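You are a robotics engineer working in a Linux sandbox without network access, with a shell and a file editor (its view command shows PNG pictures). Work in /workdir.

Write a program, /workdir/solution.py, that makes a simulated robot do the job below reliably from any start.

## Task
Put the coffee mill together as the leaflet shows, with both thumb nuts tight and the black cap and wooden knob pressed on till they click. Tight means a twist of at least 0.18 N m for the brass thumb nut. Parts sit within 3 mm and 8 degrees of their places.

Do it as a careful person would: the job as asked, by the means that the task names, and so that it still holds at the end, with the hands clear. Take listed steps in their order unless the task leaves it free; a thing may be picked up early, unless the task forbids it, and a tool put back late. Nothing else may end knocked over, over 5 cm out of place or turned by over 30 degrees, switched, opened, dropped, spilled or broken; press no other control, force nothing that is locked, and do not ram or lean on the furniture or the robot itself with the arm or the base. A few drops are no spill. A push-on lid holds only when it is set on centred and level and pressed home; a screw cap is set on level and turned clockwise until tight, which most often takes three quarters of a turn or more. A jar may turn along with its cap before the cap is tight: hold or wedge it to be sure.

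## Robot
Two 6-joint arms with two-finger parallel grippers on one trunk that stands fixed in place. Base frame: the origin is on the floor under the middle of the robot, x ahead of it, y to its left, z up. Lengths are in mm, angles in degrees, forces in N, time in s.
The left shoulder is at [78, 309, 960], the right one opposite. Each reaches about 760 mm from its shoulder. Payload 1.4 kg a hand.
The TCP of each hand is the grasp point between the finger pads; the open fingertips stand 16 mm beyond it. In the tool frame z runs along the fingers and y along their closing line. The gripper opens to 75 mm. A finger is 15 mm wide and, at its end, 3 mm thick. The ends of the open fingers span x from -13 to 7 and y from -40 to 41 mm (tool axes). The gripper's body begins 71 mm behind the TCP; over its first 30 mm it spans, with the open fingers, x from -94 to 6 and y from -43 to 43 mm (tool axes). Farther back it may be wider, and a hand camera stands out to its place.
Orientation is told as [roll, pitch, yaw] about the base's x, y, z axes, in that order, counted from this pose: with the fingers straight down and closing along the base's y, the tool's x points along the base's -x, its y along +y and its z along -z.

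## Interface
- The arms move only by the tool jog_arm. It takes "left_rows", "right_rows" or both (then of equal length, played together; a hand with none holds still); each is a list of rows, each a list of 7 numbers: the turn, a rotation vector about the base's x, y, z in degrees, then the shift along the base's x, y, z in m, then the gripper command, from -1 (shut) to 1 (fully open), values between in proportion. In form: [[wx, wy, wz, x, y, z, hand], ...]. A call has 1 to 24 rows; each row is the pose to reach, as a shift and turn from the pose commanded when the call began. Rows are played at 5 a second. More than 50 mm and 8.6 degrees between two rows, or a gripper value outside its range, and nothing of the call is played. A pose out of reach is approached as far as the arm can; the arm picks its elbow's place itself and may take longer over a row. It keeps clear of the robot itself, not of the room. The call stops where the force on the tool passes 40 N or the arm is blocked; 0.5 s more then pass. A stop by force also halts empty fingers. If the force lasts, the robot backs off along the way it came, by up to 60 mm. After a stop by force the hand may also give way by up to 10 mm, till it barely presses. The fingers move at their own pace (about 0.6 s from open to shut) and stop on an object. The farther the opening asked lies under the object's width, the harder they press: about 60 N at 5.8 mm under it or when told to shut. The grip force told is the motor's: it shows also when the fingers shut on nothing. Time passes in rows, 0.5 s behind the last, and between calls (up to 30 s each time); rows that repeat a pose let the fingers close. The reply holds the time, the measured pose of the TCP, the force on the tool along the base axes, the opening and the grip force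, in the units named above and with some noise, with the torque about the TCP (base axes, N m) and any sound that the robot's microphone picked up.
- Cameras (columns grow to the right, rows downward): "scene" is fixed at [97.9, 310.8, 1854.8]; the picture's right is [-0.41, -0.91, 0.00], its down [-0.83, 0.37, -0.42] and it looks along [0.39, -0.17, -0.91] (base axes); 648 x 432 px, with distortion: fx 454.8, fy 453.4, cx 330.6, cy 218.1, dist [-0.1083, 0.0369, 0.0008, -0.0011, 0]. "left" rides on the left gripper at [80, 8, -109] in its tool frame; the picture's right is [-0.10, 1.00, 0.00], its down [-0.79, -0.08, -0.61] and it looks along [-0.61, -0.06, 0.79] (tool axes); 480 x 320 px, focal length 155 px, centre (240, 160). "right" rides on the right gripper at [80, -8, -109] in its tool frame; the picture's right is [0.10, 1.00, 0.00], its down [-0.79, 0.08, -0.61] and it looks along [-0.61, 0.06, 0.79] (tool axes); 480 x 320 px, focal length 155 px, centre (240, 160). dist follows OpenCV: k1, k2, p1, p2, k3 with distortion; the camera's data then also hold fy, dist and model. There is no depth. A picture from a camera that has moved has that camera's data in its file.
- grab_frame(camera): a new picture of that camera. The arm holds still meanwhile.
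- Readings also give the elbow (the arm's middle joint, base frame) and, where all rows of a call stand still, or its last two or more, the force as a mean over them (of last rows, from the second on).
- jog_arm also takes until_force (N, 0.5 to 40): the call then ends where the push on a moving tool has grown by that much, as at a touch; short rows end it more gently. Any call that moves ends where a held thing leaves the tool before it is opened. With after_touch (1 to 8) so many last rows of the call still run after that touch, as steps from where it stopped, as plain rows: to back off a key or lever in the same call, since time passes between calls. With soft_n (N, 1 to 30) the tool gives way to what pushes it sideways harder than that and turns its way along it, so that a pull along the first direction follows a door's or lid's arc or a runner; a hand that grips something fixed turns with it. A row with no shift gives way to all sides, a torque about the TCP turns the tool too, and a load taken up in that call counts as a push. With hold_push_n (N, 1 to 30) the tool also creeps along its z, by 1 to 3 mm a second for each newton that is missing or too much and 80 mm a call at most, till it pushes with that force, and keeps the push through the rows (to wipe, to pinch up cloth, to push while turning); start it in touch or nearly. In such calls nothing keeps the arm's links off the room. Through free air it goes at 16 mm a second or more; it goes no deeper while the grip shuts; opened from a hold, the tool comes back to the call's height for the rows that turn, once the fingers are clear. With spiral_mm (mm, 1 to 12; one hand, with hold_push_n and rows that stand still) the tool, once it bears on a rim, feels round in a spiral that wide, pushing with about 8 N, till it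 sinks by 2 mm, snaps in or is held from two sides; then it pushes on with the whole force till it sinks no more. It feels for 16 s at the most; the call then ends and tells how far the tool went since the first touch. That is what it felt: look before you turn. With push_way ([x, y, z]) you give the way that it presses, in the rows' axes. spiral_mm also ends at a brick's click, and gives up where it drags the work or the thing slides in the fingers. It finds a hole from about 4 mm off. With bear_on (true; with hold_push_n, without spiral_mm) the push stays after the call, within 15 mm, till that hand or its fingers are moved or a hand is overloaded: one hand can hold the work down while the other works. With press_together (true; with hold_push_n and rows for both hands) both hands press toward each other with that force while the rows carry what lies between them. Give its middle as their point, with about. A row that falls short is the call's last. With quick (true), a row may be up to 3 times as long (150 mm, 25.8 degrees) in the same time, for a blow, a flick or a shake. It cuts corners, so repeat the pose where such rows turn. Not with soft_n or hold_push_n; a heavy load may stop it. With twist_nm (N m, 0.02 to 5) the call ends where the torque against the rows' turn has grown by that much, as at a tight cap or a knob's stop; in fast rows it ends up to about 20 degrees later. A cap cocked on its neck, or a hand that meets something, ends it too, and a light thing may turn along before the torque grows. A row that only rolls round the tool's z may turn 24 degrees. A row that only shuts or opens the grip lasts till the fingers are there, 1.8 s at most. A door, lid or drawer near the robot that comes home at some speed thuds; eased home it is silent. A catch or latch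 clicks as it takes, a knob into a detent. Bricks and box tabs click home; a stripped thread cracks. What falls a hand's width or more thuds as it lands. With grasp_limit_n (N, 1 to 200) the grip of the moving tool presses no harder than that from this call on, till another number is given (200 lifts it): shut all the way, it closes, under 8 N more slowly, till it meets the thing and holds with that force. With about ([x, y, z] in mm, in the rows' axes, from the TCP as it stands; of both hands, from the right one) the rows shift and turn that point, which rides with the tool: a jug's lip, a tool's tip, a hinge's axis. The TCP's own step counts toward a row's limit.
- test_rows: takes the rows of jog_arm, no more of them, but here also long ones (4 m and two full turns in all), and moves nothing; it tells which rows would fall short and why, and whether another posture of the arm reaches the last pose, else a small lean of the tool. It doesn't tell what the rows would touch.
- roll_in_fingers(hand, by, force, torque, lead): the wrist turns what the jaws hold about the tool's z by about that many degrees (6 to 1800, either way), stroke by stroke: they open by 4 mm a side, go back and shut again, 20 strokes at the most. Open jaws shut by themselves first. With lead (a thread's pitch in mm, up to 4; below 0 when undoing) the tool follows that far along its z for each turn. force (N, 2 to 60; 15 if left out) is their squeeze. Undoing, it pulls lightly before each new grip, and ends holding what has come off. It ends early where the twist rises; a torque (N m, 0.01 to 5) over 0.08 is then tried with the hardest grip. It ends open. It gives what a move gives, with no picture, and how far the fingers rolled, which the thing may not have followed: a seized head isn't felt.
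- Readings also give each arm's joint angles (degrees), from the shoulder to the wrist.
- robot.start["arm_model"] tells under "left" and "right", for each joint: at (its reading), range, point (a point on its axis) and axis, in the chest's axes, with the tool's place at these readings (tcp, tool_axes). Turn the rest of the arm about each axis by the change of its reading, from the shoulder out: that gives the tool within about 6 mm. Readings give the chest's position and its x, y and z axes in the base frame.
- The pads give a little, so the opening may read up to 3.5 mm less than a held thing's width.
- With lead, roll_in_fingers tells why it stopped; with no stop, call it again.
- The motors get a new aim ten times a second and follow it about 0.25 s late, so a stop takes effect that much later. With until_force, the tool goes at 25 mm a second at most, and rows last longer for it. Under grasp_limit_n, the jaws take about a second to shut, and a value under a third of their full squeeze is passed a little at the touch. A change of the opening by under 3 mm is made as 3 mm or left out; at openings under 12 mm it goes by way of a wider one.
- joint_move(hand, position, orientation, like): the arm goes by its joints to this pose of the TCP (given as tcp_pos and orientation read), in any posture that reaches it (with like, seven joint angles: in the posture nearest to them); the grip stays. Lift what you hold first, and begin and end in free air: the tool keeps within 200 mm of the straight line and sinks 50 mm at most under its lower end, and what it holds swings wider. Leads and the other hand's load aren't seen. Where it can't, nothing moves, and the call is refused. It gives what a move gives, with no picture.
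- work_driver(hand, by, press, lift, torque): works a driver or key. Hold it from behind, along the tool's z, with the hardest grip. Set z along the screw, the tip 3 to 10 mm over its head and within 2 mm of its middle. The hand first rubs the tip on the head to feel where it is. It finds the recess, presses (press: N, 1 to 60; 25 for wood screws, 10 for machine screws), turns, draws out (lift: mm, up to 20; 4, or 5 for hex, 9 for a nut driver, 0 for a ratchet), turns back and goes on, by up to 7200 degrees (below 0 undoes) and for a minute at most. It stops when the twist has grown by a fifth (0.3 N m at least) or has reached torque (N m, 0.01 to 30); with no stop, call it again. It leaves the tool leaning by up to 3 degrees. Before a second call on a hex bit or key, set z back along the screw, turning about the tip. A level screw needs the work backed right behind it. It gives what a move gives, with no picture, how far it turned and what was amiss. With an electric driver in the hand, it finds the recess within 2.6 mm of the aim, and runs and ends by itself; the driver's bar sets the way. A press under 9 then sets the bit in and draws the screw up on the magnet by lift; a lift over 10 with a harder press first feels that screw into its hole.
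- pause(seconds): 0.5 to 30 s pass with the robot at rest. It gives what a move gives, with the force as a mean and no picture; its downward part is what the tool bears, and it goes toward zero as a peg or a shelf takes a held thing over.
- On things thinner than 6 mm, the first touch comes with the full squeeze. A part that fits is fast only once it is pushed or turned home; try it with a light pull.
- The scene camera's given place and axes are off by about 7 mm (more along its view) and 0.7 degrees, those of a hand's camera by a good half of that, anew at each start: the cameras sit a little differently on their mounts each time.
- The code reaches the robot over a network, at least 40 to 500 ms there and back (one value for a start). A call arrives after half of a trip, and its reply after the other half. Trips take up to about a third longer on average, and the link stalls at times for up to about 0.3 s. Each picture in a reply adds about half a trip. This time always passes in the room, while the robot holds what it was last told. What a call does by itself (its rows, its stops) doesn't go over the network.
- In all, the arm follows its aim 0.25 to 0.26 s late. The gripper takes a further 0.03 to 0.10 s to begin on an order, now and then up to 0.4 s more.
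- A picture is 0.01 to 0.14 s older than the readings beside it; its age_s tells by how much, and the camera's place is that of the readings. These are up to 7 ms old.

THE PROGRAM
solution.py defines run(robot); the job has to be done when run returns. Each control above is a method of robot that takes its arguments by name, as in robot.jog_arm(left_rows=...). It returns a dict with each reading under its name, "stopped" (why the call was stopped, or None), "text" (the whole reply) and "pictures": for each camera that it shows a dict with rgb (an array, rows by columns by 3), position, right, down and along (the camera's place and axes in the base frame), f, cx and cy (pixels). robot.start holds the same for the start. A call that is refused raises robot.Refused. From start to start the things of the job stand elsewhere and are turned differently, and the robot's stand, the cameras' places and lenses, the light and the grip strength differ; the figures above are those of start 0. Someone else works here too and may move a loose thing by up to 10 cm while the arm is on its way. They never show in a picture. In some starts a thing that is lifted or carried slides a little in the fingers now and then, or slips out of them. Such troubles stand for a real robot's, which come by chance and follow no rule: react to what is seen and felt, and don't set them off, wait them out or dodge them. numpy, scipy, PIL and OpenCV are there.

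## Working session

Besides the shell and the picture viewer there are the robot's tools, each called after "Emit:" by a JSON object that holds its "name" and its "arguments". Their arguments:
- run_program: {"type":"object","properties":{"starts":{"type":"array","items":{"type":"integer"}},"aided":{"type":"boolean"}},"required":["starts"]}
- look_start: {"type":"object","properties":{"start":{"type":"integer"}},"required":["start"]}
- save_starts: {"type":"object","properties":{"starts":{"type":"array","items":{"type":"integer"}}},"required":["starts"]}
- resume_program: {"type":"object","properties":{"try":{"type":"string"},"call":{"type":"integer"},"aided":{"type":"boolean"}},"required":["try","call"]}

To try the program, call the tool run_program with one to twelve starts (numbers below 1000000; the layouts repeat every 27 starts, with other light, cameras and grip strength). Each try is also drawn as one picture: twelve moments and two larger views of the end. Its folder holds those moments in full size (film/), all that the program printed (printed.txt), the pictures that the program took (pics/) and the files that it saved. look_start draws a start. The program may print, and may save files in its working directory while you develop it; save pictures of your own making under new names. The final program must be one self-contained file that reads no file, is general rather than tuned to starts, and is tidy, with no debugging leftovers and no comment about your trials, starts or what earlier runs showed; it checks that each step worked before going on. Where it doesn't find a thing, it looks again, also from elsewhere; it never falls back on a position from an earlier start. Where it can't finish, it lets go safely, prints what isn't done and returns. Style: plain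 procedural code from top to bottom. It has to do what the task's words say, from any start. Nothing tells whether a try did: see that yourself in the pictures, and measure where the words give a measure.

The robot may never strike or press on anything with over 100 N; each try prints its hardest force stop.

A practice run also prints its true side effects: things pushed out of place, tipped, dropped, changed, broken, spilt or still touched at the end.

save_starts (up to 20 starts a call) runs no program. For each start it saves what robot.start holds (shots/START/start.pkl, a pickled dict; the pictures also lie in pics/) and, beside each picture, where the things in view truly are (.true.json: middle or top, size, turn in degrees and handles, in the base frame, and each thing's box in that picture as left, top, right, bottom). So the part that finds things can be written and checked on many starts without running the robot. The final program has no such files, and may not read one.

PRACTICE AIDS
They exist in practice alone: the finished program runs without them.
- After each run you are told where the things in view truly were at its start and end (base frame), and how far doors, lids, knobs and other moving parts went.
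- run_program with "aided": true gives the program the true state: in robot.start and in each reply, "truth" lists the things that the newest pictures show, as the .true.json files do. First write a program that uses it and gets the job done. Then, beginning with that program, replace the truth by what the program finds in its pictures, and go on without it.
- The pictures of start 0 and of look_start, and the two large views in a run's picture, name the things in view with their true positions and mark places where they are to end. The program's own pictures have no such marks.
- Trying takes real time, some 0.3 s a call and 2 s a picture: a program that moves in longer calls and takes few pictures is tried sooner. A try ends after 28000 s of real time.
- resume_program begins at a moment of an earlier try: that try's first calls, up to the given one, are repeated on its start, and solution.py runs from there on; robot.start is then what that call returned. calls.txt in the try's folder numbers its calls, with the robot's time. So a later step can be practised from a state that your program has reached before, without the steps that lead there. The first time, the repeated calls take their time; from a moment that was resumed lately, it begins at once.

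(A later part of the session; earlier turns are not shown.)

View /workdir/v/a.png

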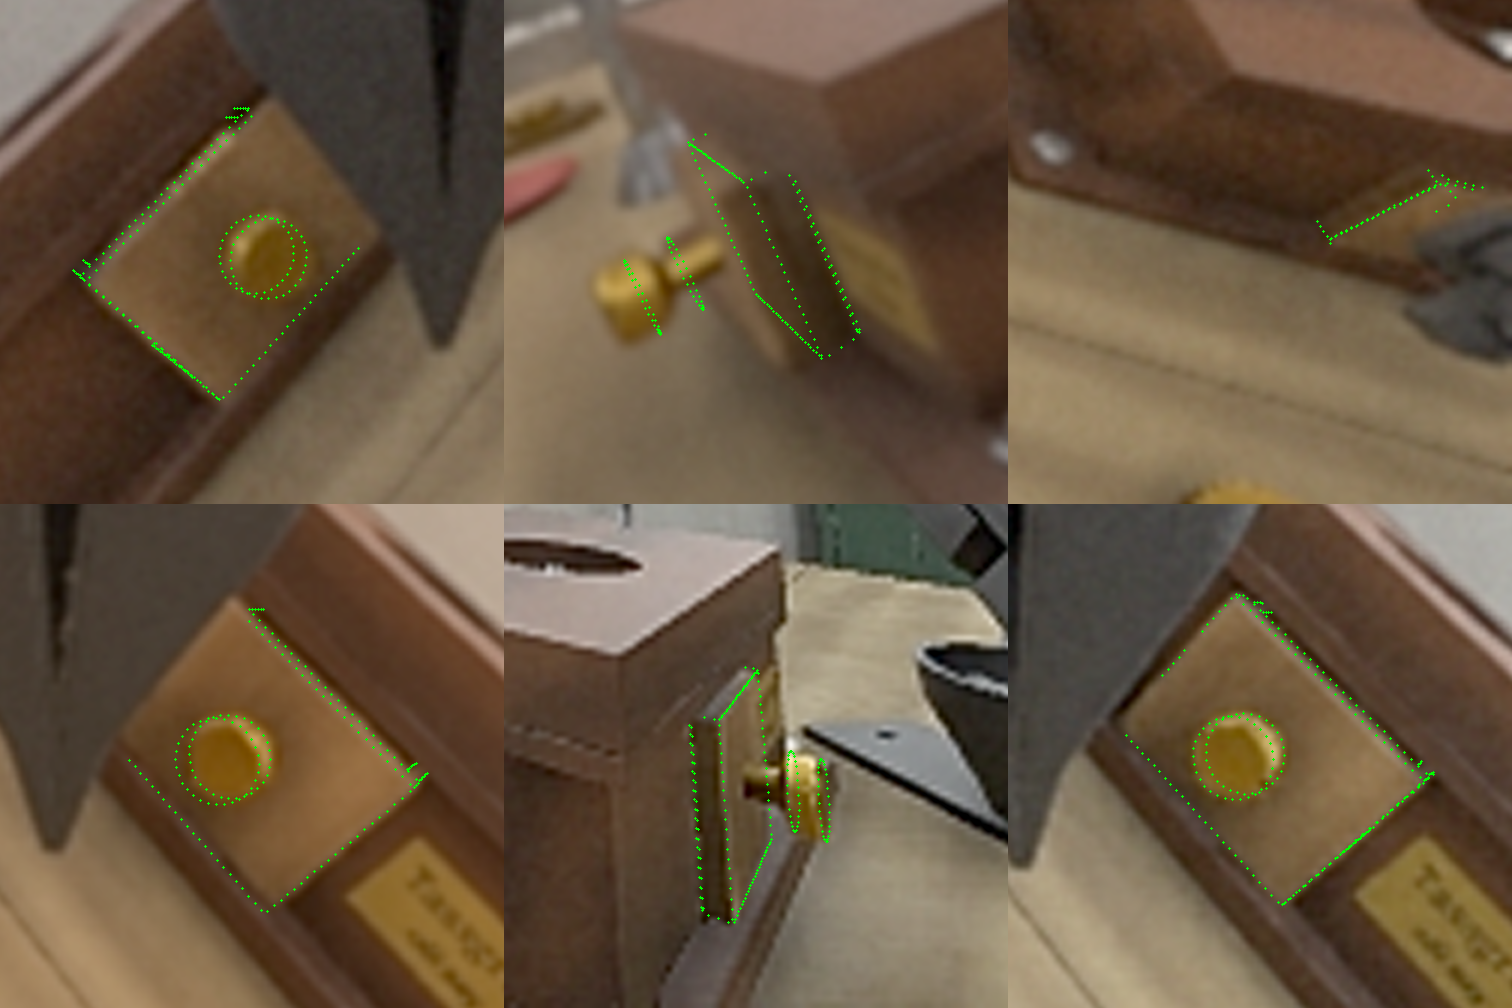

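```bash
cd /workdir && ls && wc -l src/*.py && cat src/i_steps.py
```

```text
ba.py
chk.py
dims.py
e1.py
e10.py
e2.py
e3.py
e4.py
e5.py
e6.py
e7.py
e8.py
e9.py
fin.sh
g.sh
gaps.py
kinsim.py
lay.py
mk.sh
mont.py
o.sh
off.py
pics
runs
s.sh
shots
solution.py
src
src_039
src_043
src_044
src_048
start0
sub.py
t1.py
t2.py
t3.py
t4.py
t5.py
t6.py
t7.py
t8.py
t9.py
tum.sh
v
   221 src/a_base.py
   217 src/b_shapes.py
   278 src/c_motion.py
   223 src/d_vision.py
    58 src/dev.py
   178 src/e_survey.py
    29 src/ex1.py
    15 src/ex2.py
    11 src/ex3.py
    22 src/ex4.py
    13 src/ex5.py
    13 src/ex6.py
    36 src/ex7.py
   188 src/f_find.py
   161 src/g_plan.py
   435 src/h_handle.py
   247 src/i_steps.py
    81 src/j_main.py
    59 src/kin0.py
    86 src/vis0.py
    12 src/z_run.py
  2583 total
# ---------------------------------------------------------------- the steps

NUT_PITCH, NUT_TWIST = 1.0, 0.27


def clear_away(name):
    """While the mill is bare, move a part that lies in the drawer's way or would be hard to get at later."""
    part = world.things[name]
    if distance_to(world.drawer_lane, points_of(part)).min() < 8 or shut_in_later(part):
        move_away(part)


def start_drawer(drawer):
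    """Line the drawer's nose up over the ledge, feel it into the slot and slide it half way in."""
    hand, _ = fetch(drawer, stations("drawer"))
    inside, *_, above = stations("drawer")
    travel(hand, above @ inverse(world.arm[hand].load[1]))
    look_on(hand, on_body(-65, 0, 35)[:3, 3], difference(inside, above)[3:])
    T, nose = measure(hand), [39.5, 0, 12]
    for _ in range(6):
        carry_to(hand, T, on_body(-101, 0, 15), 4)
        T = line_up(hand, measure(hand), on_body(-92, 0, 14.5), nose, np.array([1.5, 2, 1.8, 2, 0.9, 1.6]))
        entered = on_body(-75, 0, 10.5) @ inverse(T) @ tool(hand)
        dip(hand, apply(T, nose)[2] - apply(inside, nose)[2])
        sink(hand, entered, 4, inside[:3, :3] @ about(1, 90), nose)
        T = measure(hand)
        print("  drawer", world.robot.n, difference(T, on_body(0, 0, 0)))  #D
        if apply(inverse(inside), T[:3, 3])[0] > -32:
            for goal in (on_body(-62, 0, 11), raised(inside, -1)):
                carry_to(hand, T, goal, 4)
                T = measure(hand)
            print("  drawer", world.robot.n, difference(T, on_body(0, 0, 0)))  #D
            drawer.entered = True
            return let_go(hand)
    carry_to(hand, T, on_body(-104, 0, 12), 4)
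    raise Trouble("the drawer does not go in")


def push_drawer(drawer, seat):
    """Push the drawer home by its knob, which hangs low at first, with the other hand looking on from the side."""
    points = apply(on_body(-65, 0, 31), [(0, 0, 0), (-64, 0, -8), (-68, 0, 40), (-20, 0, -2), (-42, 0, -5)])
    hand, path = easiest_path(pose(directions(range(0, 66, 8), range(-90, 91, 30)), points) @ shift(-TIP), 0, ["drawer"])
    park(OTHER[hand])
    world.arm[hand].opening = 0
    travel(hand, path[2])
    view = anchor(look(hand))
    end, start = view.expected @ inverse(view.T) @ path[:2]
    glide(hand, start, 4)
    watch(OTHER[hand], points[0], points[1], 1.3 * (points[0] - points[1]), steepest=60)
    poses = [seat @ pose(about(1, -5 * (out > 37)), [-out, 0, 0]) for out in range(0, 56, 5)]
    for beyond in (0, 4, 10, 18, None):
        views = [anchor(look(h)) for h in HANDS]
        seen = best_fit(views, drawer, poses, np.outer(range(-2, 3), seat[:3, 0]), firmness(1, np.array([3, 0.7, 0.5])))
        drawer.T = seen.T
        for v in views: LOG[v.i]["items"], LOG[v.i]["T"] = [copy.copy(drawer)], v.T  #D
        print(" push %.2f" % seen.score, difference(drawer.T, seat), true("drawer"))  #D
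        if beyond != 0 and seen.score > 0.3 and np.abs(difference(drawer.T, seat)[3:]).max() < 2:
            return
        if beyond is None:
            raise Trouble("the drawer is not home")
        glide(hand, shift(beyond * seat[:3, 0]) @ end, 4)
        glide(hand, start, 4)


def enter(hand, T, mouth, tolerance):
    """Get the held part into, or onto, what it meets at the mouth."""
    for _ in range(5):
        T = aim(hand, T, mouth, tolerance)
        inside = raised(nearest(hand, mouth, T), -5) @ inverse(T) @ tool(hand)
        dip(hand, T[2, 3] - mouth[2, 3] + 3)
        sink(hand, inside)
        T = measure(hand)
        print("  enter", world.robot.n, difference(T, nearest(hand, mouth, T)), true(world.arm[hand].load[0].name))  #D
        *aside, depth = mouth[:3, 3] - T[:3, 3]
        if depth > 2 and np.hypot(*aside) < tolerance + 4:
            return T
        dip(hand, -max(depth + 3, 2))
        T = measure(hand)
    raise Trouble(f"the {world.arm[hand].load[0].name} does not go on")


def find_flats(hand, T, mouth, tolerance):
    """Turn the held part to and fro on top of the spindle's hexagon till it drops on."""
    arm = world.arm[hand]
    for push in (3, 3, 4, 5):
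        T = aim(hand, T, mouth, tolerance)
        resting = nearest(hand, raised(mouth, -1), T)
        poses = resting @ pose(about(2, np.arange(-60, 61, 1.5))) @ inverse(T) @ tool(hand)
        room = np.minimum(joint_room(hand, poses), clearance(hand, poses, arm.width, ignore=["spindle"]))
        first = max(range(41), key=lambda k: min(room[k:k + 41].min(), 12) + room[k:k + 41].mean() / 100)
        order = np.r_[40:first:-1, first:first + 41]
        dip(hand, T[2, 3] - resting[2, 3])
        for piece in np.array_split(order, len(order) // 5):
            follow(hand, poses[piece], rest=0, push=push)
            if (drop := poses[0, 2, 3] - tool(hand)[2, 3]) > 3:
                break
        back = np.linspace(piece[-1], 40, abs(piece[-1] - 40) // 2 + 2).round().astype(int)
        follow(hand, raised(poses[back], -drop), push=1.5)
        T = measure(hand)
        print("  flats", world.robot.n, first, "%.0f" % room[first:first + 41].min(), piece[-1], difference(T, resting))  #D
        if T[2, 3] < mouth[2, 3] - 2:
            return T
    raise Trouble(f"the {arm.load[0].name} does not go onto the hexagon")


def set_on(part):
    """Fetch a part, or take it where it hangs, and bring it down to its seat with the other hand looking on."""
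    mouths, release = STEPS[part.name].mouths, STEPS[part.name].release
    top = mouths[0][0] + 22
    hand, goal = fetch(part, stations(part.name))
    arm, seat = world.arm[hand], raised(goal, -release)
    if not part.entered:
        travel(hand, raised(seat, top) @ inverse(arm.load[1]))
    look_on(hand, raised(seat, (release + top) / 2)[:3, 3], (release - top) * UP)
    T = measure(hand)
    for k, (height, tolerance) in enumerate(mouths):
        if T[2, 3] > seat[2, 3] + height - 2:
            T = lower(hand, T, raised(seat, height + 8))
            T = (find_flats if k and part.kind in ("dial", "crank") else enter)(hand, T, raised(seat, height), tolerance)
        part.entered = True
    T = lower(hand, T, raised(seat, release + 1))
    sink(hand, raised(nearest(hand, seat, T), release - 0.5) @ inverse(T) @ tool(hand), 4)
    T = measure(hand)
    print("  seated", world.robot.n, difference(T, nearest(hand, seat, T)), true(part.name))  #D
    if T[2, 3] > seat[2, 3] + release + 5:
        raise Trouble(f"the {part.name} does not go down")
    if part.kind == "cap":
        bear_down(hand, arm.load[1][:3, 3])
    let_go(hand)


def inspect(part, seat):
    """Find how a part that was set on the mill sits, and tell whether it is home."""
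    views = [view for view in (anchor(look(hand)) for hand in HANDS) if view.score > 0.3]
    if not views:
        raise Trouble("the mill is not seen")
    reach = max(part.T[2, 3] - seat[2, 3], 0) / 2
    sway = max(seat[2, 3] - TABLE - 110, 0) / 25
    if STEPS[part.name].guide:
        follow_stack(views)
    if part.kind == "knob":
        seat = world.things["crank"].T @ shift([CRANK_ARM, 0, 5])
    part.T = pose((part.T if part.kind == "crank" else seat)[:3, :3], raised(seat, reach)[:3, 3])
    if search(views, part, firmness(3, np.array([2, 2, 20])), (1 + sway, 1 + sway, reach + 3), 1) < 0.3:
        part.state = "lost"
        raise Trouble(f"the {part.name} is not seen at its place")
    for v in views: LOG[v.i]["items"], LOG[v.i]["T"] = [copy.copy(part)], v.T  #D
    print(" INSPECT", part.name, "%.2f %d %.1f" % (part.score, part.seen, lean(part.T)), difference(part.T, seat)[3:], true(part.name))  #D
    *aside, height = difference(part.T, seat)[3:]
    if part.kind == "knob" and abs(difference(world.things["crank"].T, seat_of("crank"))[2]) > 5:
        return False
    return height < 2.2 and np.hypot(*aside) < 2.2 + sway and lean(inverse(seat) @ part.T) < 6


def press(part, seat, opening):
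    """Press a part toward its seat with the fingertips, so far apart."""
    top = part.shape.edges[:, 2].max() + part.T[2, 3] - seat[2, 3]
    standing = [name for name in STEPS if world.things[name].state in ("fitted", "placed")]
    paths = pose(directions(range(5, 46, 5), [0]), apply(seat, np.outer([top + 6, top + 35], UP))) @ shift(-TOE)
    hand, (low, high) = easiest_path(paths, 0, standing)
    park(OTHER[hand])
    world.arm[hand].opening = 60
    travel(hand, high)
    view = anchor(look(hand))
    low, high = view.expected @ inverse(view.T) @ [low, high]
    glide(hand, raised(low, 2), 5)
    settle(hand, low, TOE)
    set_fingers(hand, opening)
    dip(hand, 7)
    bear_down(hand, TOE)
    glide(hand, low, 3)
    set_fingers(hand, 60)
    glide(hand, high)


def pinch_knob(knob):
    """Press the knob home between the fingers, one of them under the crank; then set the crank straight."""
    crank = world.things["crank"]
    middle = [CRANK_ARM, 0, apply(inverse(crank.T) @ knob.T, [0, 0, 39])[2] / 2]
    paths = pose(directions([90], (-90, 90)), apply(crank.T, middle)) @ shift(-PAD - np.outer([0, 20, 45], UP))
    hand, path = easiest_path(paths, 75, ["knob"])
    park(OTHER[hand])
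    world.arm[hand].opening = 75
    travel(hand, path[2])
    for back in (25, 0, 0):
        view = anchor(look(hand))
        place = view.expected @ inverse(view.T) @ crank.T
        R = turn(np.degrees(np.cross(UP, place[:3, 2]))) @ path[0, :3, :3]
        goal = pose(R, apply(place, middle)) @ shift(-PAD - back * UP)
        if np.abs(difference(goal, tool(hand))).max() > 6:
            glide(hand, goal, 4)
        settle(hand, goal)
    set_fingers(hand, 0, 50)
    print("  pinched", world.arm[hand].width, world.reply[hand + "_gripper_force"], world.heard, difference(tool(hand), goal), difference(crank.T, seat_of("crank")))  #D
    amiss = difference(seat_of("crank"), crank.T)
    arc = nudged(place, np.outer(np.linspace(0, 1, 16), amiss)) @ inverse(place) @ tool(hand)
    if abs(amiss[2]) > 4:
        follow(hand, arc)
    settle(hand, arc[-1])
    crank.T, knob.T = seat_of("crank"), seat_of("crank") @ inverse(crank.T) @ knob.T
    set_fingers(hand, 75)
    glide(hand, arc[-1] @ shift(-50 * UP), 4)
    watch(hand, middle_of(crank), tool(OTHER[hand])[:3, 3], steepest=70)


def best_stroke(nut):
    """The hand and its poses, in the nut's frame, for the longest easy turn of the nut clockwise."""
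    azimuths, best = np.arange(130, -131, -5), (0,)
    for hand, tilt in product(HANDS, TILTS[1:-1]):
        poses = pose(pointing(azimuths, tilt), [0, 0, 16]) @ shift(-PAD)
        merit = ease(hand, raised(shift(nut.T[:3, 3]), np.array([-4, 30])) @ poses[:, None], 45, [nut.name])
        for first, count in product(range(len(poses) - 19), range(5, 20)):
            worth = count * min(merit[first:first + count].min(), 0.7) + merit[first:first + count].mean()
            best = max(best, (worth, hand, poses[first:first + count]), key=lambda option: option[0])
    return best[1:]


def tighten(nut, seat):
    """Run the nut down by strokes, in short steps near its seat, till the twist has grown enough."""
    hand, stroke = best_stroke(nut)
    park(OTHER[hand])
    world.arm[hand].opening, twists = 45, [0.1]
    travel(hand, shift(nut.T[:3, 3] + 30 * UP) @ stroke[0])
    glide(hand, shift(nut.T[:3, 3]) @ stroke[0])
    for count in range(700 // len(stroke)):
        if count % 3 == 0:
            view = anchor(look(hand))
            if search([view], nut, firmness(0.1, np.array([0.2, 0.2, 5])), (0, 0, 3), 0.5) < 0.3:
                raise Trouble("the nut is not on its stud")
            height = nut.T[2, 3] - seat[2, 3]
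            axis = shift(apply(view.expected @ inverse(view.T), seat[:3, 3] + height * UP))
            print("  stroke", count, len(stroke), world.robot.n, "%.2f %.2f" % (nut.score, height), np.array(twists[-3:]))  #D
        settle(hand, axis @ stroke[0], gauge=np.eye(6) / 2.5)
        set_fingers(hand, 0, 28)
        path = axis @ pose(about(2, -np.arange(4, 5 * len(stroke) - 4, 4))) @ inverse(axis) @ tool(hand)
        height -= NUT_PITCH * 4 * len(path) / 360
        for piece in np.array_split(path, 1 if height > 0.5 else len(path)):
            follow(hand, piece, rest=0, push=2)
            twists.append(world.reply[hand + "_wrist_torque"][2])
            if min(twists[-1], twists[-2] + 0.15) - np.median(twists) > NUT_TWIST:
                print("  tight", count, world.robot.n, height, np.array(twists[-6:]), np.median(twists))  #D
                return let_go(hand)
        set_fingers(hand, 45)
        follow(hand, axis @ stroke[::-1], rest=1)
    raise Trouble("the nut does not get tight")
```

```bash
cd /workdir && cat src/a_base.py src/b_shapes.py
```

```text
"""Put the coffee mill together in the order of its leaflet.

The arms first calibrate themselves on the mill's fixed body and survey the table. Each part is then
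found by fitting its outline to the hand cameras' pictures, lined up over its place under the eyes
of both hands, lowered, and checked. Lengths are in mm, angles in degrees, poses are 4x4 matrices.
"""
from contextlib import suppress
from itertools import product
from types import SimpleNamespace as Record

import cv2
import numpy as np
from scipy.optimize import least_squares
from scipy.spatial.transform import Rotation

HANDS = ("left", "right")
OTHER = {"left": "right", "right": "left"}
TABLE = 740.0
UP = np.array([0.0, 0.0, 1.0])
FINGERS_DOWN = np.diag([-1.0, 1.0, -1.0])

world = Record()
chance = np.random.default_rng(0)


class Trouble(Exception):
    """A step did not work out."""


# ---------------------------------------------------------------- geometry

def unit(v):
    return v / (np.linalg.norm(v, axis=-1, keepdims=True) + 1e-12)


def wrap(angle, period=360.0):
    return (angle + period / 2) % period - period / 2


def heading(v):
    return np.degrees(np.arctan2(v[..., 1], v[..., 0]))


def turn(vector):
    return Rotation.from_rotvec(vector, degrees=True).as_matrix()


def turn_vector(R):
    return Rotation.from_matrix(R).as_rotvec(degrees=True)


def about(axis, angle):
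    """Rotation matrices about the x (0), y (1) or z (2) axis."""
    a = np.radians(angle)
    i, j = (axis + 1) % 3, (axis + 2) % 3
    R = np.zeros(np.shape(a) + (3, 3))
    R[..., axis, axis] = 1
    R[..., i, i] = R[..., j, j] = np.cos(a)
    R[..., j, i], R[..., i, j] = np.sin(a), -np.sin(a)
    return R


def pose(R, p=(0, 0, 0)):
    T = np.zeros(np.broadcast_shapes(np.shape(R)[:-2], np.shape(p)[:-1]) + (4, 4))
    T[..., :3, :3], T[..., :3, 3], T[..., 3, 3] = R, p, 1
    return T


def shift(p):
    return pose(np.eye(3), p)


def raised(T, height):
    return shift(np.multiply.outer(height, UP)) @ T


def inverse(T):
    return np.linalg.inv(T)


def apply(T, points):
    """Points (n, 3) under poses (..., 4, 4) give (..., n, 3); one point gives (..., 3)."""
    points = np.asarray(points, float)
    if points.ndim == 1:
        return T[..., :3, :3] @ points + T[..., :3, 3]
    return points @ np.swapaxes(T[..., :3, :3], -1, -2) + T[..., None, :3, 3]


def nudged(T, step):
    """T turned about its own origin by step[:3] and shifted by step[3:], in base axes."""
    return pose(turn(step[..., :3]) @ T[:3, :3], T[:3, 3] + step[..., 3:])


def difference(T, origin):
    turned = turn_vector(T[..., :3, :3] @ np.swapaxes(origin[..., :3, :3], -1, -2))
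    return np.concatenate([turned, T[..., :3, 3] - origin[..., :3, 3]], -1)


def lean(T):
    return np.degrees(np.arccos(np.clip(T[..., 2, 2], -1, 1)))


def pointing(azimuth, tilt):
    """Tool axes with a level closing line, the fingers tilted from straight down toward azimuth."""
    return about(2, azimuth) @ about(1, -np.asarray(tilt)) @ FINGERS_DOWN


def grid(*axes):
    return np.array(list(product(*axes)), float)


# ---------------------------------------------------------------- arm model

SHOULDER = {"left": np.array([60.0, 300.0, 960.0]), "right": np.array([60.0, -300.0, 960.0])}
LINKS = np.array([264.0, 252.24, 74.0])
SHOULDER_OUT, FOREARM_BEND = 20.0, 13.76
WRIST = np.array([-44.0, 0.0, -166.3])
JOINT_LOW = np.array([-100, -60, 18, -86, -80, -114])
JOINT_HIGH = np.array([100, 110, 168, 86, 80, 114])
JOINT_SIGNS = {"left": [-1, 1, 1, 1, 1, 1], "right": [1, 1, 1, 1, -1, -1]}
SAG = np.array([0, 0.042, 0.07, 0.3, 0.6, 0])
BACKLASH = np.array([0.14, 0.06, 0.02, 0.03, 0.1, 0.045])

# What calibration finds: joint zeros, turn and shift of the shoulder, shift of the tool, turn of the camera.
CAL_MEAN = np.array([-0.15, 0.37, -0.41, 0, 0, 0, 0, -0.5, 0, 0, 0, 0, -1.7, 0, -0.7, 0, 0.1, 0])
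CAL_SPREAD = np.array([0.45, 0.35, 0.4, 2.5, 2.5, 2.8, 0.25, 0.3, 0.1, 2, 2, 1, 0.4, 0.4, 0.7, 0.3, 0.3, 0.3])


def link_angles(q):
    return np.radians(np.cumsum(q[..., 1:4], -1) - [0, FOREARM_BEND, 0])


def link_ends(hand, q):
    """Elbow, wrist pitch joint and wrist centre."""
    a, swing = link_angles(q), np.radians(q[..., :1])
    out, up = SHOULDER_OUT + np.cumsum(LINKS * np.sin(a), -1), np.cumsum(LINKS * np.cos(a), -1)
    return SHOULDER[hand] + np.stack([out * np.cos(swing), out * np.sin(swing), up], -1)


def forward(hand, q):
    """Tool pose for the joints swing, shoulder, elbow, wrist pitch, wrist side and roll."""
    R = about(2, q[..., 0]) @ about(1, q[..., 1:4].sum(-1) - 180) @ about(0, q[..., 4])
    R = R @ about(2, q[..., 5]) @ FINGERS_DOWN
    return pose(R, link_ends(hand, q)[..., 2, :] - R @ WRIST)


def jacobian(hand, q, point=(0, 0, 0)):
    """Turn and shift of a point of the tool per degree of each joint."""
    return 100 * difference(forward(hand, q + 0.01 * np.eye(6)) @ shift(point), forward(hand, q) @ shift(point)).T


def joints(hand, T):
    """Joint angles for tool poses; out of reach the elbow comes out straight."""
    w = apply(T, WRIST) - SHOULDER[hand]
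    swing = heading(w)
    R = about(2, -swing) @ T[..., :3, :3] @ FINGERS_DOWN
    pitch = np.arctan2(R[..., 0, 2], R[..., 2, 2])
    side, roll = -np.arcsin(np.clip(R[..., 1, 2], -1, 1)), np.arctan2(R[..., 1, 0], R[..., 1, 1])
    upper, fore, wrist = LINKS
    out = np.hypot(w[..., 0], w[..., 1]) - SHOULDER_OUT + wrist * np.sin(pitch)
    up = w[..., 2] + wrist * np.cos(pitch)
    bend = np.arccos(np.clip((out ** 2 + up ** 2 - upper ** 2 - fore ** 2) / (2 * upper * fore), -1, 1))
    shoulder = np.arctan2(out, up) - np.arctan2(fore * np.sin(bend), upper + fore * np.cos(bend))
    elbow = bend + np.radians(FOREARM_BEND)
    return np.stack([swing, *np.degrees([shoulder, elbow, pitch + np.pi - shoulder - elbow, side, roll])], -1)


def joint_loads(q):
    """The torques (N m) that the arm's own weight puts on its joints."""
    a, side = link_angles(q), np.radians(q[..., 4])
    wrist = 0.6 * np.sin(a[..., 2]) * (1 + np.cos(side))
    elbow = wrist + 5.5 * np.sin(a[..., 1])
    shoulder = elbow + 9 * np.sin(a[..., 0])
    return np.stack([0 * side, shoulder, elbow, wrist, 0.6 * np.sin(side) * np.cos(a[..., 2]), 0 * side], -1)


def joint_error(cal, q, slack):
    """How far the links lie from the motors' readings."""
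    return cal[:6] - BACKLASH * slack + SAG * joint_loads(q)


def shoulder_error(hand, cal):
    return pose(turn(cal[6:9]), cal[9:12] + SHOULDER[hand]) @ shift(-SHOULDER[hand])


def true_pose(hand, cal, q, slack):
    return shoulder_error(hand, cal) @ forward(hand, q + joint_error(cal, q, slack)) @ shift(cal[12:15])


def motor_angles(hand, T, slack=0.0):
    """The readings at which the tool truly stands at T."""
    cal = world.arm[hand].cal
    q = joints(hand, inverse(shoulder_error(hand, cal)) @ T @ shift(-cal[12:15]))
    return q - joint_error(cal, q - cal[:6], slack)


def joint_room(hand, T):
    """Degrees left to the nearest joint limit; negative where T is out of reach."""
    q = motor_angles(hand, T)
    return np.minimum(q - JOINT_LOW, JOINT_HIGH - q).min(-1)


def tool(hand):
    arm = world.arm[hand]
    return true_pose(hand, arm.cal, arm.q, arm.slack)


def read_pose(reply, hand):
    R = Rotation.from_euler("xyz", reply[hand + "_orientation"], degrees=True).as_matrix()
    return pose(R @ FINGERS_DOWN, reply[hand + "_tcp_pos"])


def read_joints(reply, hand):
    """Joint angles from the pose and the angles read together, which evens out their rounding."""
    T = read_pose(reply, hand)
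    q = joints(hand, T)
    told = (np.delete(reply[hand + "_joint angles"], 2) - [0, 0, 0, 0, 90, 0]) * JOINT_SIGNS[hand]
    J = jacobian(hand, q)
    return q + np.linalg.solve(J.T @ J + np.eye(6), told - q)


# ---------------------------------------------------------------- shapes of the things

def line(a, b, step=2.0):
    """Edge samples: rows of a point and the piece of edge that it stands for."""
    a, b = np.asarray(a, float), np.asarray(b, float)
    n = max(1, round(np.linalg.norm(b - a) / step))
    return np.c_[a + np.outer((np.arange(n) + 0.5) / n, b - a), np.tile((b - a) / n, (n, 1))]


def polygon(corners, step=2.0):
    return np.vstack([line(a, b, step) for a, b in zip(corners, [*corners[1:], corners[0]])])


def circle(radius, centre, R=np.eye(3), step=2.0):
    n = int(2 * np.pi * radius / step) + 6
    spokes = R @ about(2, np.arange(n) * 360 / n)
    return np.c_[centre + radius * spokes[:, :, 0], spokes[:, :, 1] * 2 * np.pi * radius / n]


def shape(turned=(), boxes=(), marks=(), step=2.0):
    """A thing made of turned profiles (x, y, [(radius, z), ...]), boxes and lines on its faces."""
    edges, cones = list(marks), []
    for x, y, profile in turned:
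        profile = np.array(profile, float)
        way = unit(np.diff(profile, axis=0))
        sharp = np.r_[True, (way[1:] * way[:-1]).sum(1) < 0.8, True]
        cones += [[x, y, *a, *b] for a, b in zip(profile, profile[1:])]
        edges += [circle(r, [x, y, z], step=step) for r, z in profile[sharp] if r > 0]
    for x0, x1, y0, y1, z0, z1 in boxes:
        corners = [(x0, y0), (x1, y0), (x1, y1), (x0, y1)]
        edges += [polygon([(*c, z) for c in corners], step) for z in (z0, z1)]
        edges += [line((*c, z0), (*c, z1), step) for c in corners]
    edges, cones = np.vstack(edges), np.reshape(cones, (-1, 6))
    middle = (edges[:, :3].min(0) + edges[:, :3].max(0)) / 2
    return Record(edges=edges, cones=cones, walls=cones[cones[:, 5] > cones[:, 3] + 1.5],
                  boxes=np.reshape(boxes, (-1, 3, 2)).astype(float), middle=middle,
                  radius=np.linalg.norm(edges[:, :3] - middle, axis=1).max())


BODY_TOP, STUD_Y, STUD_TOP, CRANK_ARM = 77.0, 74.0, 102.5, 95.0
SHAPES = {
    "body": shape(
        [(0, y, [(3.2, BODY_TOP), (3.2, STUD_TOP), (0, STUD_TOP)]) for y in (STUD_Y, -STUD_Y)],
        [(-55.8, 55.8, -114.9, 114.9, 0, 8.2), (-48.8, 48.8, -93.8, 93.8, 53.5, BODY_TOP),
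         (-44.6, 44.6, 29.3, 89.7, 8.2, 53.5), (-44.6, 44.6, -89.7, -29.3, 8.2, 53.5)],
        [circle(25.6, [0, 0, BODY_TOP]), polygon(grid((-48.8, 48.8), (-93.8, 93.8), [59])[[0, 1, 3, 2]], 3),
         polygon([(-45, -37, 21.6), (-45, -83.3, 21.6), (-45, -83.3, 42.1), (-45, -37, 42.1)], 3)]
        + [circle(5.2, [x, y, 9.7]) for x, y in product((-42.9, 42.9), (-103.8, 103.8))], step=3),
    "table": shape([], [(-250, 150, -600, 600, -0.5, 0)], step=12),
    "leaflet": shape([], [(0, 1, -210, 210, 0, 307)], step=6),
    "drawer": shape(
        [], [(-39.5, 39.5, -27.4, 27.4, 0, 39.7), (-46.6, -40, -27.7, 27.7, 0, 41.5)],
        [polygon([(x, y, 39.7) for x, y in ((-36.2, -24.2), (36.2, -24.2), (36.2, 24.2), (-36.2, 24.2))])]
        + [circle(8.5, [x, 0, 22], about(1, 90)) for x in (-57.7, -64.7)]),
    "ring": shape([(0, 0, [(24.9, 0), (24.9, 17.3), (20.8, 17.3), (18.4, 9)])]),
    "spindle": shape([(0, 0, [(0, 0), (16.5, 0), (8.4, 21), (5.7, 21), (5.7, 79.5), (4.2, 79.5),
                              (4.2, 118), (3.4, 118), (3.4, 130.7), (0, 130.7)])]),
    "hopper": shape(
        [(0, 0, [(22.4, 4), (39.9, 35.5), (39.9, 45.5), (36.7, 45.5), (36.7, 36), (19, 4)]),
         (0, 0, [(13.5, 26), (13.5, 36.7), (9.3, 36.7)])],
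        [(-87.9, 87.9, -27.8, 27.8, 0, 4)],
        [circle(3.8, [x, 0, 4]) for x in (STUD_Y, -STUD_Y)]
        + [line([14 * s, y, 36.7], [34 * s, y, 36.7]) for s, y in product((1, -1), (3.9, -3.9))]),
    "nut": shape([(0, 0, [(0, 0), (8.8, 0), (8.8, 5.7), (14.7, 5.7), (14.7, 17.6), (0, 17.6)])],
                 marks=[circle(3, [0, 0, z]) for z in (0, 17.6)]),
    "bush": shape([(0, 0, [(0, 0), (8.9, 0), (8.9, 12), (13.2, 12), (13.2, 17.7), (0, 17.7)])],
                  marks=[circle(6.3, [0, 0, z]) for z in (0, 17.7)]),
    "lid": shape([(0, 0, [(0, 0), (35, 0), (35, 5), (39.8, 5), (39.8, 8), (14.8, 8.4), (14.8, 22.5), (0, 22.5)])],
                 marks=[circle(7.1, [0, 0, 22.5])]),
    "dial": shape([(0, 0, [(0, 0), (23.7, 0), (23.7, 8.1), (11.9, 8.1), (11.9, 17.5), (0, 17.5)])],
                  marks=[circle(4.5, [0, 0, 17.5])]),
    "crank": shape([(0, 0, [(0, 0), (12.8, 0), (12.8, 16.7), (0, 16.7)]),
                    (CRANK_ARM, 0, [(3.9, 5), (3.9, 28.8), (0, 29.3)])],
                   [(10, 103.5, -7.8, 7.8, 0, 5)], [circle(4.6, [0, 0, 16.7])]),
    "cap": shape([(0, 0, [(0, 0), (12.8, 0), (12.8, 15), (10.8, 19), (0, 19)])]),
    "knob": shape([(0, 0, [(0, 0), (13.9, 0.4), (13.9, 35.4), (11.6, 39.1), (0, 39.1)])],
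                  marks=[circle(4.2, [0, 0, 0])]),
}
SYMMETRY = {"drawer": 360, "crank": 360, "hopper": 180}  # The other parts are round.

# The angles about its x axis at which a part can rest on the table: first the usual one, then those after a fall.
LEANS = {"drawer": (0, 90, -90, 180), "ring": (0, 90, 180), "spindle": (0, 95.7), "hopper": (0, 71.2, 180),
         "nut": (0, 44, 90, 180), "bush": (0, 70.3, 180), "lid": (0, 180), "dial": (0, 90, 180),
         "crank": (0, 90, -90), "cap": (0, 90, 180), "knob": (90, 0, 180)}


def thing(name, kind, T, state="loose"):
    """state is one of fixed, loose, lost, held, placed and fitted."""
    return Record(name=name, kind=kind, shape=SHAPES[kind], T=T, state=state, score=0.0, entered=False)


def middle_of(item):
    return apply(item.T, item.shape.middle)


def points_of(item):
    return apply(item.T, item.shape.edges[:, :3])


def loose_parts():
    return [item for item in world.things.values() if item.state == "loose"]


def grounded(kind, T, floor=TABLE):
    """Poses raised or lowered till the part just touches the floor."""
    return raised(T, floor - apply(T, SHAPES[kind].edges[:, :3])[..., 2].min(-1))


def resting_poses(kind, leans):
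    """All the distinct poses about the origin in which a part rests at one of the leans."""
    poses = []
    for angle in leans:
        T = pose(about(0, angle))
        period = 360 if angle % 180 else SYMMETRY.get(kind, 1)
        poses += list(pose(about(2, np.arange(0, period, 7.5))) @ shift(apply(T, SHAPES[kind].middle) * [0, -1, 0]) @ T)
    return grounded(kind, np.array(poses), 0)


def upset(kind, T):
    return np.abs(lean(T) - LEANS[kind][0]) > 12


def outline(form, eye):
    """Edge samples of a shape together with its silhouette as seen from eye."""
    edges = [form.edges]
    for x, y, r0, z0, r1, z1 in form.walls:
        cosine = (r0 + (r1 - r0) * (eye[2] - z0) / (z1 - z0)) / (np.hypot(eye[0] - x, eye[1] - y) + 1e-9)
        if abs(cosine) < 1:
            for a in np.arctan2(eye[1] - y, eye[0] - x) + np.array([1, -1]) * np.arccos(cosine):
                edges.append(line(*[[x + r * np.cos(a), y + r * np.sin(a), z] for r, z in ((r0, z0), (r1, z1))]))
    return np.vstack(edges)


def hidden_by(item, points, eye):
    """Which points have the item between themselves and the eye."""
    to_item, form = inverse(item.T), item.shape
    P = apply(to_item, points)
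    D = apply(to_item, eye) - P
    far = np.linalg.norm(D, axis=1, keepdims=True)
    D = D / far + 1e-9
    near = np.linalg.norm(np.cross(form.middle - P, D), axis=1) < form.radius + 1
    if not near.any():
        return near
    P, D, far = P[near], D[near], far[near]
    hit = np.zeros(len(P), bool)
    for box in form.boxes:
        t = (box - P[:, :, None]) / D[:, :, None]
        enter, leave = t.min(2).max(1), t.max(2).min(1)
        hit |= (leave > enter + 0.2) & (leave > 1) & (enter < far[:, 0])
    x, y, r0, z0, r1, z1 = form.cones.T
    height = np.where(z1 == z0, 1e-3, z1 - z0)
    px, py, pz, slope = P[:, :1] - x, P[:, 1:2] - y, P[:, 2:] - z0, (r1 - r0) / height
    r, dr = r0 + slope * pz, slope * D[:, 2:]
    a, b = D[:, :1] ** 2 + D[:, 1:2] ** 2 - dr ** 2, px * D[:, :1] + py * D[:, 1:2] - r * dr
    root = b * b - a * (px ** 2 + py ** 2 - r ** 2)
    for sign in (1, -1):
        t = (sign * np.sqrt(np.abs(root)) - b) / a
        along = (pz + t * D[:, 2:]) / height
        hit |= ((root > 0) & (t > 1) & (t < far) & (along >= 0) & (along <= 1)).any(1)
    near[near] = hit
    return near


def distance_to(item, points):
    """Distance of points (..., 3) from an item, whose hollows count as filled."""
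    to_item, form = inverse(item.T), item.shape
    local = points @ to_item[:3, :3].T + to_item[:3, 3]
    distance = np.linalg.norm(local - form.middle, axis=-1) - form.radius
    near = distance < 70
    P = local[near]
    beyond = [np.maximum(box[:, 0] - P, P - box[:, 1]) for box in form.boxes]
    beyond += [np.c_[np.hypot(P[:, 0] - x, P[:, 1] - y) - np.interp(P[:, 2], (z0, z1), (r0, r1)),
                     np.maximum(z0 - P[:, 2], P[:, 2] - z1)] for x, y, r0, z0, r1, z1 in form.walls]
    distance[near] = np.min([np.linalg.norm(np.maximum(b, 0), axis=1) + np.minimum(b.max(1), 0) for b in beyond], 0)
    return distance


# ---------------------------------------------------------------- the leaflet

def step(seat, mouths=(), release=0, guide=None, guided=0):
    return Record(seat=seat, mouths=mouths, release=release, guide=guide, guided=guided)


# In the leaflet's order: the seat (x, y, z, yaw) on the body; the heights above it at which the part meets a mouth
# or a shoulder, each with the play there; the height at which the fingers let go; the loose pin that it goes onto;
# and the height down to which it has to follow that pin.
STEPS = {
    "drawer": step((-4.5, 0, 10, 0)),
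    "ring": step((0, 0, 60, 0), [(17.5, 0.35)], 11),
    "spindle": step((0, 0, 60, 0), [(14.5, 0.4)]),
    "hopper": step((0, 0, 78, 90), [(114, 3), (25.5, 0.4)]),
    "left nut": step((0, STUD_Y, 83, 0), [(20, 0.35)], 6),
    "right nut": step((0, -STUD_Y, 83, 0), [(20, 0.35)], 6),
    "bush": step((0, 0, 104.5, 0), [(87.5, 0.8), (73.5, 0.6), (35.5, 0.5), (11, 0.4)], 8.5, "spindle", 31.5),
    "lid": step((0, 0, 118.5, 0), [(73.5, 1), (21, 0.7)], 0, "spindle", 17),
    "dial": step((0, 0, 141.6, 0), [(50.5, 0.5), (37, 0.4)], 0, "spindle", 33),
    "crank": step((0, 0, 159.7, -90), [(32.5, 0.5), (19, 0.4)], 0, "spindle", 15),
    "cap": step((0, 0, 178.7, 0), [(13.5, 0.4)], 0, "spindle", 9),
    "knob": step((0, -CRANK_ARM, 164.7, 0), [(24.5, 0.4)], 4, "crank"),
}


def on_body(x, y, z, yaw=0):
    return world.things["body"].T @ pose(about(2, yaw), [x, y, z])


def seat_of(name):
    return on_body(*STEPS[name].seat)


def stations(name):
    """The poses through which a held part is brought to its seat, the last first."""
    if name == "drawer":
        return np.array([on_body(x, 0, z) for x, z in ((-49, 11), (-75, 11), (-100, 11), (-100, 45))])
    return raised(seat_of(name), np.linspace(STEPS[name].release, STEPS[name].mouths[0][0] + 22, 4))
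```

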